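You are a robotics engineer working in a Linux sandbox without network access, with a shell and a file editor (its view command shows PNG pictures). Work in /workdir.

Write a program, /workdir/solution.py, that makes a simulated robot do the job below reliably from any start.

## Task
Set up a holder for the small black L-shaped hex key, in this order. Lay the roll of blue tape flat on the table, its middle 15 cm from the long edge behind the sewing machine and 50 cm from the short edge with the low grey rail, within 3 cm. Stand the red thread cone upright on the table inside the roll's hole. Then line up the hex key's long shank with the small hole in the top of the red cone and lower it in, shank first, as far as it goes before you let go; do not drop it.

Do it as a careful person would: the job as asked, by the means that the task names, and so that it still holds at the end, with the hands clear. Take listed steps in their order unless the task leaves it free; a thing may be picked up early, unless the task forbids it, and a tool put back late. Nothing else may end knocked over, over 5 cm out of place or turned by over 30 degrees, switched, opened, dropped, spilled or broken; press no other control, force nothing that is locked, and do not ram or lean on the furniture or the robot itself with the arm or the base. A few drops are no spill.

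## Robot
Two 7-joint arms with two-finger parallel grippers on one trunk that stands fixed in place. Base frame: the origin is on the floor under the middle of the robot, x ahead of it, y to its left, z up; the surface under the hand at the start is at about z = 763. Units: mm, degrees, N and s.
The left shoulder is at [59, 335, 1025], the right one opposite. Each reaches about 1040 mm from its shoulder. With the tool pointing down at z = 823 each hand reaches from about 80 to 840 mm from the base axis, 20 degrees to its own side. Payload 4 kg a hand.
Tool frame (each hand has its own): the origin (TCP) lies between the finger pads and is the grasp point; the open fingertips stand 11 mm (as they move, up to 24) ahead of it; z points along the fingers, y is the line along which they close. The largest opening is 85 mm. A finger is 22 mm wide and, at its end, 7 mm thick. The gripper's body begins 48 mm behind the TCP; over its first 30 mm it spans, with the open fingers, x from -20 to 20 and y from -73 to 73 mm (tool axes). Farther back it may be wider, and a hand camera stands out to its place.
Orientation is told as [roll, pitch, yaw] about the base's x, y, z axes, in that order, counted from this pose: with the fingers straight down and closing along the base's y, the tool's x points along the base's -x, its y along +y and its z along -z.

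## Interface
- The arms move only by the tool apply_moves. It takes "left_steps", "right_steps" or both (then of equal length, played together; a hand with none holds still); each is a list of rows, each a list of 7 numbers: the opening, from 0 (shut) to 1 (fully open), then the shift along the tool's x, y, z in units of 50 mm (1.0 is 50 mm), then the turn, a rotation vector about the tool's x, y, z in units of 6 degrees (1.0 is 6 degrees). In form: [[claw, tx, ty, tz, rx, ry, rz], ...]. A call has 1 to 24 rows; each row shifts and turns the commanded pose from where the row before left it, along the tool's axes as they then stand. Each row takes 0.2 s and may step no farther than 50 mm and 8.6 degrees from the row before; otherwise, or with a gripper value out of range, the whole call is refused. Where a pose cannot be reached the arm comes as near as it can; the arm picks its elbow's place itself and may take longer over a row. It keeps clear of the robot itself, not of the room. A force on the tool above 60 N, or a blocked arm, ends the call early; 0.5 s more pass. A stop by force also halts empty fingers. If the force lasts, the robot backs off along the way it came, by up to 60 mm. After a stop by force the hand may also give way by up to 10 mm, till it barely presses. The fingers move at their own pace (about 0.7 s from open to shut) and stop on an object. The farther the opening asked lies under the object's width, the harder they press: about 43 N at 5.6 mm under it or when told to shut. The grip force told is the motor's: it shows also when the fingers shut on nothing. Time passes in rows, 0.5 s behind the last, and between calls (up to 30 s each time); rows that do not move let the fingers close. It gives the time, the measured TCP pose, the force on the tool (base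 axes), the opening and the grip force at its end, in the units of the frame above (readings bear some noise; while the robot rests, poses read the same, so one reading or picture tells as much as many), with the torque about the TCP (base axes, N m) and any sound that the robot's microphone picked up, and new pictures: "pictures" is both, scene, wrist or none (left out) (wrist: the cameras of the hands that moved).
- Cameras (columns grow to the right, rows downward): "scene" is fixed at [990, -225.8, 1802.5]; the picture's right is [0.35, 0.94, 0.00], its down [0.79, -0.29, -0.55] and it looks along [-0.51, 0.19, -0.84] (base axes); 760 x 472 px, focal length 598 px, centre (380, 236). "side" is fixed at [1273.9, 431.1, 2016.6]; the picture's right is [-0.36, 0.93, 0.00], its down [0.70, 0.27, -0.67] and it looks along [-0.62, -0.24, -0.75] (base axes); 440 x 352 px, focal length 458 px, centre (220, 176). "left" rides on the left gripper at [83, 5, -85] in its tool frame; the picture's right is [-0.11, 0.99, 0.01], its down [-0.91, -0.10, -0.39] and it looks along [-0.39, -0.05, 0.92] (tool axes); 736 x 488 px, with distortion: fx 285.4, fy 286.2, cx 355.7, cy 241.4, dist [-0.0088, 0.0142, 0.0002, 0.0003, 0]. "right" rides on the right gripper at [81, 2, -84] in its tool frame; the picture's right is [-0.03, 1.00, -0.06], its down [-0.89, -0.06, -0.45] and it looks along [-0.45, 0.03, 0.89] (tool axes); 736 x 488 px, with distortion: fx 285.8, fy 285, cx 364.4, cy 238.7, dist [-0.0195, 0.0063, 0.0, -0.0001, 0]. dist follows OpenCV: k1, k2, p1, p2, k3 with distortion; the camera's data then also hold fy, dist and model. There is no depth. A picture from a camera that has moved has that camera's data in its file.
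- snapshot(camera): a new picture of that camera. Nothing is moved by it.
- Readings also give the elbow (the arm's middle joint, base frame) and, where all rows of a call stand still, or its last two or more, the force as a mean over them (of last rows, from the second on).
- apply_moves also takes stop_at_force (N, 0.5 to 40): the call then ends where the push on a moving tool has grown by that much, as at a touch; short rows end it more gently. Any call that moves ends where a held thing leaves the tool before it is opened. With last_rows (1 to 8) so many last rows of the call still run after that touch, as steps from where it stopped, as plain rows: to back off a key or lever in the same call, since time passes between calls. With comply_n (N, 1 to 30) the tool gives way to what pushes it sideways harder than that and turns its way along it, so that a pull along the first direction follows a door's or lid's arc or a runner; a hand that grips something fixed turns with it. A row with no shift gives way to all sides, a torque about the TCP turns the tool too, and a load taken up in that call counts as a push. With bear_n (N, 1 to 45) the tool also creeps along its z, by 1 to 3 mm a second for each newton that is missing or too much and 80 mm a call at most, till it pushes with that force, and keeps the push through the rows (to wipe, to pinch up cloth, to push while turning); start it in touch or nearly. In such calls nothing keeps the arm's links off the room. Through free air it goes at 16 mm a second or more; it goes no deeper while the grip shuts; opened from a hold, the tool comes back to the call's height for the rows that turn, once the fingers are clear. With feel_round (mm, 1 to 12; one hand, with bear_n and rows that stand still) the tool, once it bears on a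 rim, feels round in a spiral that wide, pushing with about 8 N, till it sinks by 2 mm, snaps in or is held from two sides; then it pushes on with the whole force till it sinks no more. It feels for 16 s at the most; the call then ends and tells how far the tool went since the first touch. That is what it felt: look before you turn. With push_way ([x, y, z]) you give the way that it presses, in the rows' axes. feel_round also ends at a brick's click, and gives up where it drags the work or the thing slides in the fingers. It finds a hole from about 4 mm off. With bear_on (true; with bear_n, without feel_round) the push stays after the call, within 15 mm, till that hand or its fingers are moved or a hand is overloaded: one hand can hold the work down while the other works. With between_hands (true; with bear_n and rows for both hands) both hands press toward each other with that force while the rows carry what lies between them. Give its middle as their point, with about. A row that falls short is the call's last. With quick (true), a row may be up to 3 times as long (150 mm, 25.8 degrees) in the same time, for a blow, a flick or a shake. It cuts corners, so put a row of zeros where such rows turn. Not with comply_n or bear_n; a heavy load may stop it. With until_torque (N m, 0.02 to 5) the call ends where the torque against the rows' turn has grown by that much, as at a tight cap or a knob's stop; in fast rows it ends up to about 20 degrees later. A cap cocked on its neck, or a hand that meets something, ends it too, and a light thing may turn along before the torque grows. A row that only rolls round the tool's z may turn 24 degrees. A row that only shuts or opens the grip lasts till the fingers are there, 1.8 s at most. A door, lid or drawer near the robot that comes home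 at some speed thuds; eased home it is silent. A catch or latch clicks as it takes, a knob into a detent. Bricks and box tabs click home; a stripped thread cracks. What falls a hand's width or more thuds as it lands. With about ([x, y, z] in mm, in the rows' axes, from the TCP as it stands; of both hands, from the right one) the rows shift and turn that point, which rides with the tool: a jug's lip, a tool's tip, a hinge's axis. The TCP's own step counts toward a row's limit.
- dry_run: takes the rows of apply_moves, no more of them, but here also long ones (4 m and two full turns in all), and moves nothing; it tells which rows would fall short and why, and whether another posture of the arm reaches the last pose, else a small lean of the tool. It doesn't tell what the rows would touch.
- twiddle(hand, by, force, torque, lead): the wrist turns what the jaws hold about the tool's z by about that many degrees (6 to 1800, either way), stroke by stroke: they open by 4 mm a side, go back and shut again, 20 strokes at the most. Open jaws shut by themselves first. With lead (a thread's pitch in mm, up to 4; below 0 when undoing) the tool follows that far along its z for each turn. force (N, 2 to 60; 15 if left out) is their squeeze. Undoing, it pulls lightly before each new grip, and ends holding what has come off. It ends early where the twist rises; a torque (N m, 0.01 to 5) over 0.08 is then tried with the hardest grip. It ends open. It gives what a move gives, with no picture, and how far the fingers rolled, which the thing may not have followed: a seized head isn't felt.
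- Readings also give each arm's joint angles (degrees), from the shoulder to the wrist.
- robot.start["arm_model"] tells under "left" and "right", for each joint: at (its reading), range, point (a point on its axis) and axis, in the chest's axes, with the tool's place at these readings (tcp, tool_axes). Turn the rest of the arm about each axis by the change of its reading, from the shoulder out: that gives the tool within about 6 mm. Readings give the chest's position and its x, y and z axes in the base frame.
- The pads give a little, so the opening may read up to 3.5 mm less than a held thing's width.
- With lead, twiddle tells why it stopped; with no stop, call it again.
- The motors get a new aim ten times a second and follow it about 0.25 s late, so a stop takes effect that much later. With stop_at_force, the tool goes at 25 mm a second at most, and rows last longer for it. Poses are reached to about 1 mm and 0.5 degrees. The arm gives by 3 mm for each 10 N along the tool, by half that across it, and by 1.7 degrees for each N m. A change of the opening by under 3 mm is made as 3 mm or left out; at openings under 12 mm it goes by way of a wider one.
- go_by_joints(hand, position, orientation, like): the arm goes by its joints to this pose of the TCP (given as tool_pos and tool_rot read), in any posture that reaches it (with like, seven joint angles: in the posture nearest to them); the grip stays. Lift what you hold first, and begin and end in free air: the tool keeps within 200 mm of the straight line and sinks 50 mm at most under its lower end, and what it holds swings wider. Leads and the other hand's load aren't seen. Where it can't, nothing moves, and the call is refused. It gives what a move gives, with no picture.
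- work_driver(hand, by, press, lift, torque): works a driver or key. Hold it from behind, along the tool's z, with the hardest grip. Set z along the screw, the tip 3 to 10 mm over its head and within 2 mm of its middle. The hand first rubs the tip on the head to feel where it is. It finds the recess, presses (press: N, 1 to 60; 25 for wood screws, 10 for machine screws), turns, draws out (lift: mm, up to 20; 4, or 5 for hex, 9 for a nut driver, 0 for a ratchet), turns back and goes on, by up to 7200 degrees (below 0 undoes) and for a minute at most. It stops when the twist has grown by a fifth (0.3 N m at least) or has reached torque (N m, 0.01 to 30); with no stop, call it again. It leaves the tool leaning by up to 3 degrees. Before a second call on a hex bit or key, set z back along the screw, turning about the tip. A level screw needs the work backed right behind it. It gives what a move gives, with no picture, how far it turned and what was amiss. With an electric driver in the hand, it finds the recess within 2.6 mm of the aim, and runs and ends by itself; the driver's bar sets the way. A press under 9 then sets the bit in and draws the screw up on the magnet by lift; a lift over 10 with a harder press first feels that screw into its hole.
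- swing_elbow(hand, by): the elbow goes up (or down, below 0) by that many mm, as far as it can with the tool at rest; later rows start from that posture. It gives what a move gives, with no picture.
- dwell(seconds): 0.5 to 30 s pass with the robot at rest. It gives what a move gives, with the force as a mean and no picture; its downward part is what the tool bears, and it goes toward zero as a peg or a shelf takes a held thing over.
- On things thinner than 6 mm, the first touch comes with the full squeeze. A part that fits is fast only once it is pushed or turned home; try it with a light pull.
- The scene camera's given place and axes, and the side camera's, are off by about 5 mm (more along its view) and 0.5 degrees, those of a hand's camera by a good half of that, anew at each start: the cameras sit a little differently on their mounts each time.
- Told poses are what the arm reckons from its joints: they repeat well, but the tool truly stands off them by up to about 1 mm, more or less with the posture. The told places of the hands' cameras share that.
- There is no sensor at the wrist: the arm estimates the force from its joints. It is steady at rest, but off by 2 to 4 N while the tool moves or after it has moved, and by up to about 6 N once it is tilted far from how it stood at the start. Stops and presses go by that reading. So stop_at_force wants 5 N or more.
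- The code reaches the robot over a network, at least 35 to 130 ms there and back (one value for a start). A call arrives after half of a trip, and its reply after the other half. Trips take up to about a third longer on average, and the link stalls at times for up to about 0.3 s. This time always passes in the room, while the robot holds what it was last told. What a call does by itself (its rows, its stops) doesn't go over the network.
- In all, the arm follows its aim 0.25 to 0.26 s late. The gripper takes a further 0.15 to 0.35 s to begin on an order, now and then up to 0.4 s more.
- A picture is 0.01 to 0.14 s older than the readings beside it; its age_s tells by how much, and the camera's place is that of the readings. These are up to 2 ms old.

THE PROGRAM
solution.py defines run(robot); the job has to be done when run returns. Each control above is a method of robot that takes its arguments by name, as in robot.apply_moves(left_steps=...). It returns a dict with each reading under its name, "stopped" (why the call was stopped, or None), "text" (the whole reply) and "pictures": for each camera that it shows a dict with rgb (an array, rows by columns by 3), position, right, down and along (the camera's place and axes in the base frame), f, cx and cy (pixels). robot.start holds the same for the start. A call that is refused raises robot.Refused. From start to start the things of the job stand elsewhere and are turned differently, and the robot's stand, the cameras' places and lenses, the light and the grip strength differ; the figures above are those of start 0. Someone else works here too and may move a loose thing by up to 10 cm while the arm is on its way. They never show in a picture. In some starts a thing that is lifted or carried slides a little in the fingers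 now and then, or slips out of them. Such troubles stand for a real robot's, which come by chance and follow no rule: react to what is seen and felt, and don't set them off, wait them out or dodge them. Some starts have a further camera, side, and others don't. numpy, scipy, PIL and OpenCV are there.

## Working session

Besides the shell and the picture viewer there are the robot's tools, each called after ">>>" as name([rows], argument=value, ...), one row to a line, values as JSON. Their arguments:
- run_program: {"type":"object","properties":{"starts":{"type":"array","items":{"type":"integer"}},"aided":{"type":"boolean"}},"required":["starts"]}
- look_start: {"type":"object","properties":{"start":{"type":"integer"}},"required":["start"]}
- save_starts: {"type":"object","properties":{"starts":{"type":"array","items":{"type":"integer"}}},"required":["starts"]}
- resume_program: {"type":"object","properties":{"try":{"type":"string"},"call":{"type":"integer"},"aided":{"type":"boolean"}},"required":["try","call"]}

Start 0 reads:
time: 0.0
left_tool_pos: [412.6, 203.1, 1145.4]
left_tool_rot: [0.0, -0.1, 0.0]
left_ft_force: [0.0, 0.0, 0.0]
left_torque: [0.0, 0.0, 0.0]
left_grip_width: 85.2
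left_grasp_force: 0.1
left_joint angles: [-7.8, 10.7, -34.4, 78.4, 6.0, 92.7, 154.1]
left_elbow: [133.2, 346.0, 1439.1]
right_tool_pos: [360.3, -107.4, 1182.6]
right_tool_rot: [0.0, 0.0, 0.0]
right_ft_force: [0.0, 0.0, 0.0]
right_torque: [0.0, 0.0, 0.0]
right_grip_width: 85.2
right_grasp_force: 0.1
right_joint angles: [35.6, 8.8, -0.9, 71.8, 0.1, 99.4, 143.5]
right_elbow: [114.8, -296.9, 1441.1]
chest position: [0.0, -0.0, 1024.8]
chest axes: [[1.0, -0.0005, 0.0], [0.0005, 1.0, 0.0], [0.0, 0.0, 1.0]]
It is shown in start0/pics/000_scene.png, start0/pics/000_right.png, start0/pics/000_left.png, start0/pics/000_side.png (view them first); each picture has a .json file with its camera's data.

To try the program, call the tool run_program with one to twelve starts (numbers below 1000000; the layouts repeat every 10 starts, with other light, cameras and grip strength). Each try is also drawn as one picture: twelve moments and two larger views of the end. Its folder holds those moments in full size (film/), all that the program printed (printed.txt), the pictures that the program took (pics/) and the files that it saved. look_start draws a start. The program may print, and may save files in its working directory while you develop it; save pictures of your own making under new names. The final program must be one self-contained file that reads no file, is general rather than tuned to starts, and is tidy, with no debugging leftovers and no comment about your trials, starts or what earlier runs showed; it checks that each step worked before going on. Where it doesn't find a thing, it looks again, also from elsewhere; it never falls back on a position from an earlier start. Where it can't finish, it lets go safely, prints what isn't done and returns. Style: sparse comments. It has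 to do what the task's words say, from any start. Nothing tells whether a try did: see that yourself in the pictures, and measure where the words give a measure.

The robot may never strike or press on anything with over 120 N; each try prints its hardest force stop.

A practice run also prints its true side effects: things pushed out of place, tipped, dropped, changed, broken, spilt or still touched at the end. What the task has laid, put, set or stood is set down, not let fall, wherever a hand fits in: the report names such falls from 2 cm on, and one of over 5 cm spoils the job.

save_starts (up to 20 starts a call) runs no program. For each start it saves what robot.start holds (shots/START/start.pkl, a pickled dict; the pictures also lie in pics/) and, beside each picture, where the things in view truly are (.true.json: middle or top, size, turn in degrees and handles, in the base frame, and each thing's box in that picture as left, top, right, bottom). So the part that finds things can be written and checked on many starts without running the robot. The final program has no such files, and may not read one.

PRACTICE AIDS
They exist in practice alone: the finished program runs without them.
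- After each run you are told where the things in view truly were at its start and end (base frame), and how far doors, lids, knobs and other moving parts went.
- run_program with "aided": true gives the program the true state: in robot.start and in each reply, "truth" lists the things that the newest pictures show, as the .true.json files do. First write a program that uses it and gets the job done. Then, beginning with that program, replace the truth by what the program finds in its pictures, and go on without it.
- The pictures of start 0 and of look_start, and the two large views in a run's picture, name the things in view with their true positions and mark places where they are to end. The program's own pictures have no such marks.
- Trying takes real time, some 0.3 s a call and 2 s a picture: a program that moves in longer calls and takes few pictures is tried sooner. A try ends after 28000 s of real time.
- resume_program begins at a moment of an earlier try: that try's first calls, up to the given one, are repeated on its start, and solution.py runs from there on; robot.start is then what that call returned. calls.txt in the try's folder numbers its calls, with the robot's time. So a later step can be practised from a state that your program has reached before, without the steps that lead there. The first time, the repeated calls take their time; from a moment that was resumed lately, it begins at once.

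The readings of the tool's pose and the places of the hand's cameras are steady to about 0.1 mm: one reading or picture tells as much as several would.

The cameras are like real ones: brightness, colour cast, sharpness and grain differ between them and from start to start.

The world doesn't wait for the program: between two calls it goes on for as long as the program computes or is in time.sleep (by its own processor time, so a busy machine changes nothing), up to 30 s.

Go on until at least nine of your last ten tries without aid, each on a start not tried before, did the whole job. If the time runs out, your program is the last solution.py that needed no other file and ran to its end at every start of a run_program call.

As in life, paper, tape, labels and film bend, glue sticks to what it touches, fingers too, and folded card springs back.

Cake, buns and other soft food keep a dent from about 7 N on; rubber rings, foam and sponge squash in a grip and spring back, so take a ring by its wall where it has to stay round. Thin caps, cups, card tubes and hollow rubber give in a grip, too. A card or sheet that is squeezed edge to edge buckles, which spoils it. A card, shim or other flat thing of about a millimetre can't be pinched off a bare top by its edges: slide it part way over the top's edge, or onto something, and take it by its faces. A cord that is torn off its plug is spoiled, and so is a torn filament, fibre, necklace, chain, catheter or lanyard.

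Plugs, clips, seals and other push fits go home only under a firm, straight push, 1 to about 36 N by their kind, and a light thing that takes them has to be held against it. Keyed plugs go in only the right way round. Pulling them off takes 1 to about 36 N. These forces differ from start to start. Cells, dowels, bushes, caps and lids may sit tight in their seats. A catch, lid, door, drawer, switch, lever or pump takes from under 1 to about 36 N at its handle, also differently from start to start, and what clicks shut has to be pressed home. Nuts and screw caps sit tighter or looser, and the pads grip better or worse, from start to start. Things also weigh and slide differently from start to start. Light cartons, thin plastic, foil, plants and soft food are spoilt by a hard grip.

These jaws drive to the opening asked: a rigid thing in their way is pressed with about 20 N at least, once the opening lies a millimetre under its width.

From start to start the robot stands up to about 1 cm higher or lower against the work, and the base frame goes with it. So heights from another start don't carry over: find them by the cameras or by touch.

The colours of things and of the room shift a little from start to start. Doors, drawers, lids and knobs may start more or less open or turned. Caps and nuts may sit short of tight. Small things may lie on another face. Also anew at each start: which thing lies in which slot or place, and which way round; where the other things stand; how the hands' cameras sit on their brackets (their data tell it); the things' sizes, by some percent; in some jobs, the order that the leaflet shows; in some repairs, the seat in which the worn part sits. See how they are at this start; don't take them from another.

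```bash
cd /workdir; ls -laR . | head -50; for f in start0/pics/*.json; do echo $f; cat $f; echo; done; nproc; free -g
```

```text
.:
total 16
drwxr-xr-x  4 agent agent 4096 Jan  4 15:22 .
drwxr-xr-x 22 root  root  4096 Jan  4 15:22 ..
drwxr-xr-x  2 agent agent 4096 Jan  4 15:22 pics
drwxr-xr-x  3 agent agent 4096 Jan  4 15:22 start0

./pics:
total 8
drwxr-xr-x 2 agent agent 4096 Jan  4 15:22 .
drwxr-xr-x 4 agent agent 4096 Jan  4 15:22 ..

./start0:
total 12
drwxr-xr-x 3 agent agent 4096 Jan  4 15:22 .
drwxr-xr-x 4 agent agent 4096 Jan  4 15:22 ..
drwxr-xr-x 2 agent agent 4096 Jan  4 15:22 pics

./start0/pics:
total 1548
drwxr-xr-x 2 agent agent   4096 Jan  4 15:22 .
drwxr-xr-x 3 agent agent   4096 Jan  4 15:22 ..
-rw-r--r-- 1 agent agent    274 Jan  1  1970 000_left.json
-rw-r--r-- 1 agent agent 441466 Jan  1  1970 000_left.png
-rw-r--r-- 1 agent agent    273 Jan  1  1970 000_right.json
-rw-r--r-- 1 agent agent 397254 Jan  1  1970 000_right.png
-rw-r--r-- 1 agent agent    196 Jan  1  1970 000_scene.json
-rw-r--r-- 1 agent agent 497147 Jan  1  1970 000_scene.png
-rw-r--r-- 1 agent agent    197 Jan  1  1970 000_side.json
-rw-r--r-- 1 agent agent 217315 Jan  1  1970 000_side.png
start0/pics/000_left.json
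{"position": [329.8, 208.4, 1229.0], "right": [0.108, 0.9942, -0.0053], "down": [0.9134, -0.0971, 0.3953], "along": [0.3924, -0.0475, -0.9186], "f": 285.4, "cx": 355.7, "cy": 241.4, "fy": 286.2, "dist": [-0.0088, 0.0142, 0.0002, 0.0003, 0], "model": "radial", "age_s": 0.03}
start0/pics/000_right.json
{"position": [280.0, -105.0, 1266.3], "right": [0.0335, 0.9979, 0.0556], "down": [0.8936, -0.0548, 0.4456], "along": [0.4476, 0.0347, -0.8936], "f": 285.8, "cx": 364.4, "cy": 238.7, "fy": 285.0, "dist": [-0.0195, 0.0063, 0.0, -0.0001, 0], "model": "radial", "age_s": 0.027}
start0/pics/000_scene.json
{"position": [990.0, -225.8, 1802.5], "right": [0.3451, 0.9386, 0.0], "down": [0.7861, -0.2891, -0.5463], "along": [-0.5127, 0.1885, -0.8376], "f": 598.2, "cx": 380.0, "cy": 236.0, "age_s": 0.026}
start0/pics/000_side.json
{"position": [1273.9, 431.1, 2016.6], "right": [-0.3605, 0.9328, 0.0], "down": [0.6952, 0.2687, -0.6667], "along": [-0.6219, -0.2403, -0.7453], "f": 457.8, "cx": 220.0, "cy": 176.0, "age_s": 0.027}
2
               total        used        free      shared  buff/cache   available
Mem:               3           0           3           0           0           3
Swap:              0           0           0
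```

View /workdir/start0/pics/000_scene.png

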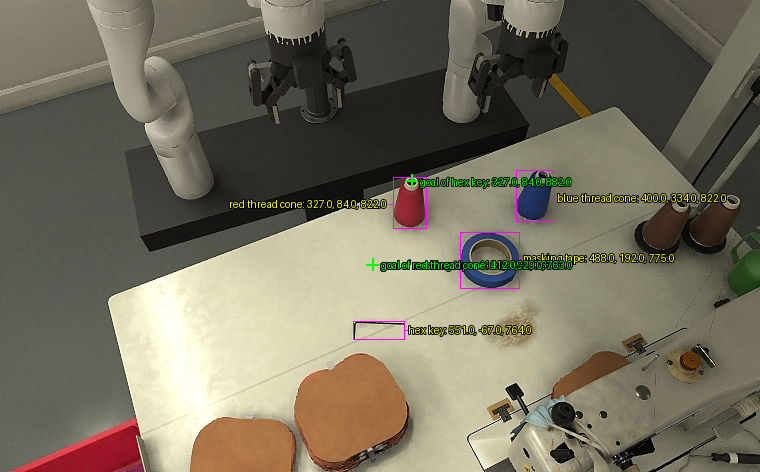

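View /workdir/start0/pics/000_right.png

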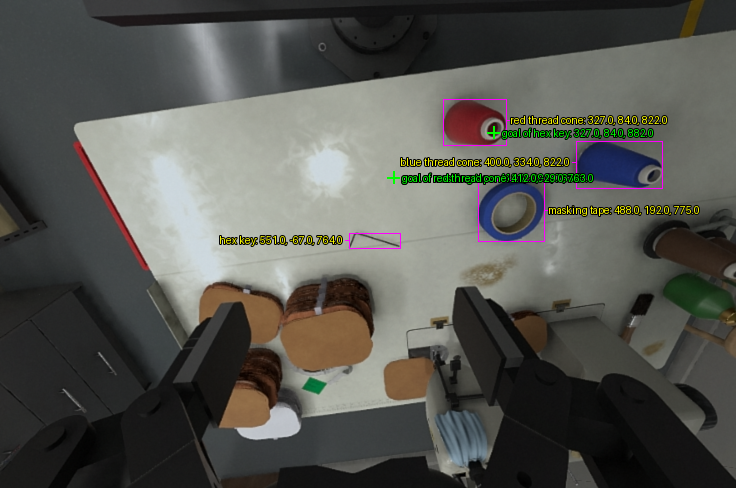

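View /workdir/start0/pics/000_left.png

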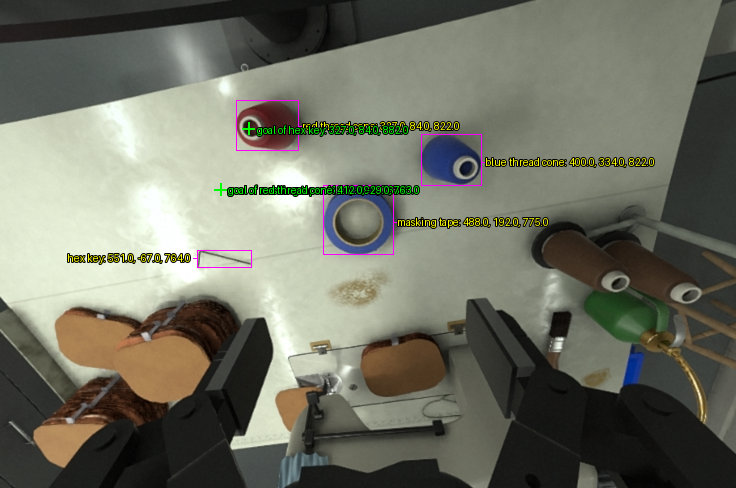

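View /workdir/start0/pics/000_side.png

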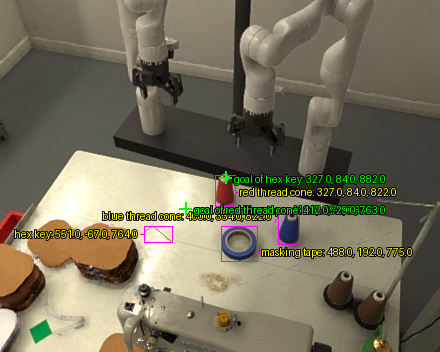

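>>> save_starts(starts=[0,1,2,3,4,5,6,7,8,9,10,11,12,13,14,15,16,17,18,19])

```text
shots/0: start.pkl, pics/000_scene.true.json, pics/000_right.true.json, pics/000_left.true.json, pics/000_side.true.json
shots/1: start.pkl, pics/000_scene.true.json, pics/000_right.true.json, pics/000_left.true.json, pics/000_side.true.json
shots/2: start.pkl, pics/000_scene.true.json, pics/000_right.true.json, pics/000_left.true.json, pics/000_side.true.json
shots/3: start.pkl, pics/000_scene.true.json, pics/000_right.true.json, pics/000_left.true.json, pics/000_side.true.json
shots/4: start.pkl, pics/000_scene.true.json, pics/000_right.true.json, pics/000_left.true.json, pics/000_side.true.json
shots/5: start.pkl, pics/000_scene.true.json, pics/000_right.true.json, pics/000_left.true.json, pics/000_side.true.json
shots/6: start.pkl, pics/000_scene.true.json, pics/000_right.true.json, pics/000_left.true.json, pics/000_side.true.json
shots/7: start.pkl, pics/000_scene.true.json, pics/000_right.true.json, pics/000_left.true.json, pics/000_side.true.json
shots/8: start.pkl, pics/000_scene.true.json, pics/000_right.true.json, pics/000_left.true.json, pics/000_side.true.json
shots/9: start.pkl, pics/000_scene.true.json, pics/000_right.true.json, pics/000_left.true.json, pics/000_side.true.json
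shots/10: start.pkl, pics/000_scene.true.json, pics/000_right.true.json, pics/000_left.true.json, pics/000_side.true.json
shots/11: start.pkl, pics/000_scene.true.json, pics/000_right.true.json, pics/000_left.true.json, pics/000_side.true.json
shots/12: start.pkl, pics/000_scene.true.json, pics/000_right.true.json, pics/000_left.true.json, pics/000_side.true.json
shots/13: start.pkl, pics/000_scene.true.json, pics/000_right.true.json, pics/000_left.true.json, pics/000_side.true.json
shots/14: start.pkl, pics/000_scene.true.json, pics/000_right.true.json, pics/000_left.true.json, pics/000_side.true.json
shots/15: start.pkl, pics/000_scene.true.json, pics/000_right.true.json, pics/000_left.true.json, pics/000_side.true.json
shots/16: start.pkl, pics/000_scene.true.json, pics/000_right.true.json, pics/000_left.true.json, pics/000_side.true.json
shots/17: start.pkl, pics/000_scene.true.json, pics/000_right.true.json, pics/000_left.true.json, pics/000_side.true.json
shots/18: start.pkl, pics/000_scene.true.json, pics/000_right.true.json, pics/000_left.true.json, pics/000_side.true.json
shots/19: start.pkl, pics/000_scene.true.json, pics/000_right.true.json, pics/000_left.true.json, pics/000_side.true.json
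```

```bash
cd /workdir; ls shots/0 shots/0/pics; cat shots/0/pics/000_scene.true.json; echo; python3 -c "
import pickle
d=pickle.load(open('shots/0/start.pkl','rb'))
for k,v in d.items():
    if k=='pictures':
        for c,p in v.items(): print(c,{a:(b if a!='rgb' else b.shape) for a,b in p.items()})
    else: print(k,v)
"; python3 -c "import cv2,scipy,numpy,sys;print(cv2.__version__,scipy.__version__,numpy.__version__,sys.version)"; pip list 2>/dev/null
```

```text
shots/0:
pics
start.pkl

shots/0/pics:
000_left.json
000_left.png
000_left.true.json
000_right.json
000_right.png
000_right.true.json
000_scene.json
000_scene.png
000_scene.true.json
000_side.json
000_side.png
000_side.true.json
{"time_s": 0.0, "things": [{"name": "masking tape", "centre": [488.0, 192.0, 775.0], "size": [114.0, 114.0, 25.0], "yaw": 116.0, "tilt": 0, "foot_top_z": [763.0, 788.0], "box": [460, 232, 519, 288]}, {"name": "table's back leaf", "top": [391.0, 80.0, 763.0], "size": [1180.0, 270.0], "yaw": 95.0}, {"name": "red thread cone", "centre": [327.0, 84.0, 822.0], "size": [68.0, 68.0, 118.0], "yaw": 39.0, "tilt": 0, "foot_top_z": [763.0, 881.0], "box": [393, 177, 426, 228]}, {"name": "hex key", "centre": [551.0, -67.0, 764.0], "size": [95.0, 36.0, 3.0], "yaw": -113.0, "tilt": 0, "foot_top_z": [763.0, 766.0], "handles": [[540.0, -52.0, 764.0]], "box": [353, 321, 404, 339]}, {"name": "blue thread cone", "centre": [400.0, 334.0, 822.0], "size": [68.0, 68.0, 118.0], "yaw": 102.0, "tilt": 0, "foot_top_z": [763.0, 881.0], "box": [516, 170, 553, 221]}]}
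stopped None
text time: 0.0
left_tool_pos: [412.6, 203.1, 1145.4]
left_tool_rot: [0.0, -0.1, 0.0]
left_ft_force: [0.0, 0.0, 0.0]
left_torque: [0.0, 0.0, 0.0]
left_grip_width: 85.2
left_grasp_force: 0.1
left_joint angles: [-7.8, 10.7, -34.4, 78.4, 6.0, 92.7, 154.1]
left_elbow: [133.2, 346.0, 1439.1]
right_tool_pos: [360.3, -107.4, 1182.6]
right_tool_rot: [0.0, 0.0, 0.0]
right_ft_force: [0.0, 0.0, 0.0]
right_torque: [0.0, 0.0, 0.0]
right_grip_width: 85.2
right_grasp_force: 0.1
right_joint angles: [35.6, 8.8, -0.9, 71.8, 0.1, 99.4, 143.5]
right_elbow: [114.8, -296.9, 1441.1]
chest position: [0.0, -0.0, 1024.8]
chest axes: [[1.0, -0.0005, 0.0], [0.0005, 1.0, 0.0], [0.0, 0.0, 1.0]]
time 0.0
left_tool_pos [412.6, 203.1, 1145.4]
left_tool_rot [0.0, -0.1, 0.0]
left_ft_force [0.0, 0.0, 0.0]
left_torque [0.0, 0.0, 0.0]
left_grip_width 85.2
left_grasp_force 0.1
left_joint angles [-7.8, 10.7, -34.4, 78.4, 6.0, 92.7, 154.1]
left_elbow [133.2, 346.0, 1439.1]
right_tool_pos [360.3, -107.4, 1182.6]
right_tool_rot [0.0, 0.0, 0.0]
right_ft_force [0.0, 0.0, 0.0]
right_torque [0.0, 0.0, 0.0]
right_grip_width 85.2
right_grasp_force 0.1
right_joint angles [35.6, 8.8, -0.9, 71.8, 0.1, 99.4, 143.5]
right_elbow [114.8, -296.9, 1441.1]
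chest position [0.0, -0.0, 1024.8]
chest axes [[1.0, -0.0005, 0.0], [0.0005, 1.0, 0.0], [0.0, 0.0, 1.0]]
scene {'position': array([ 990. , -225.8, 1802.5]), 'right': array([0.3451, 0.9386, 0.    ]), 'down': array([ 0.7861, -0.2891, -0.5463]), 'along': array([-0.5127,  0.1885, -0.8376]), 'f': 598.2, 'cx': 380.0, 'cy': 236.0, 'age_s': 0.026, 'rgb': (472, 760, 3)}
right {'position': array([ 280. , -105. , 1266.3]), 'right': array([0.0335, 0.9979, 0.0556]), 'down': array([ 0.8936, -0.0548,  0.4456]), 'along': array([ 0.4476,  0.0347, -0.8936]), 'f': 285.8, 'cx': 364.4, 'cy': 238.7, 'fy': 285.0, 'dist': array([-0.0195,  0.0063,  0.    , -0.0001,  0.    ]), 'model': 'radial', 'age_s': 0.027, 'rgb': (488, 736, 3)}
left {'position': array([ 329.8,  208.4, 1229. ]), 'right': array([ 0.108 ,  0.9942, -0.0053]), 'down': array([ 0.9134, -0.0971,  0.3953]), 'along': array([ 0.3924, -0.0475, -0.9186]), 'f': 285.4, 'cx': 355.7, 'cy': 241.4, 'fy': 286.2, 'dist': array([-0.0088,  0.0142,  0.0002,  0.0003,  0.    ]), 'model': 'radial', 'age_s': 0.03, 'rgb': (488, 736, 3)}
side {'position': array([1273.9,  431.1, 2016.6]), 'right': array([-0.3605,  0.9328,  0.    ]), 'down': array([ 0.6952,  0.2687, -0.6667]), 'along': array([-0.6219, -0.2403, -0.7453]), 'f': 457.8, 'cx': 220.0, 'cy': 176.0, 'age_s': 0.027, 'rgb': (352, 440, 3)}
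arm_model {'left': {'at': [-7.76, 10.66, -34.39, 78.39, 6.03, 92.72, 154.08], 'range': [[-175.0, 175.0], [-126.0, 126.0], [-175.0, 175.0], [2.0, 145.0], [-175.0, 175.0], [-117.0, 117.0], [-175.0, 175.0]], 'point': [[60.0, 330.0, -128.4], [59.3, 335.3, 0.0], [97.0, 346.9, 206.7], [132.8, 346.5, 414.2], [317.3, 249.9, 424.9], [412.4, 203.6, 430.0], [412.5, 203.4, 262.5]], 'axis': [[0.0, 0.0, -1.0], [-0.135, 0.9908, 0.0], [0.1834, 0.025, 0.9827], [0.4385, 0.8926, -0.1045], [0.8987, -0.4359, 0.0482], [0.4364, 0.8998, 0.0004], [0.001, 0.0, -1.0]], 'slides': [False, False, False, False, False, False, False], 'tcp': [412.6, 203.4, 120.5], 'tool_axes': [[-1.0, -0.0007, -0.001], [-0.0007, 1.0, 0.0], [0.001, 0.0, -1.0]]}, 'right': {'at': [35.62, 8.79, -0.93, 71.77, 0.12, 99.44, 143.49], 'range': [[-175.0, 175.0], [-126.0, 126.0], [-175.0, 175.0], [2.0, 145.0], [-175.0, 175.0], [-117.0, 117.0], [-175.0, 175.0]], 'point': [[60.0, -330.0, -128.4], [63.1, -334.4, 0.0], [93.0, -320.8, 207.9], [115.3, -297.0, 415.8], [276.8, -169.5, 450.0], [360.6, -107.2, 467.4], [360.5, -107.0, 300.0]], 'axis': [[0.0, 0.0, 1.0], [-0.5825, 0.8129, 0.0], [-0.1242, -0.089, -0.9883], [-0.5954, 0.8034, 0.0025], [-0.7928, -0.587, -0.164], [-0.5951, 0.8036, 0.0003], [0.0002, -0.0003, 1.0]], 'slides': [False, False, False, False, False, False, False], 'tcp': [360.5, -107.0, 157.9], 'tool_axes': [[-1.0, -0.0002, 0.0002], [-0.0002, 1.0, 0.0003], [-0.0002, 0.0003, -1.0]]}}
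4.12.0 1.16.1 2.3.5 3.13.15 (main, Aug  5 2026, 12:25:43) [GCC 15.3.0]
```

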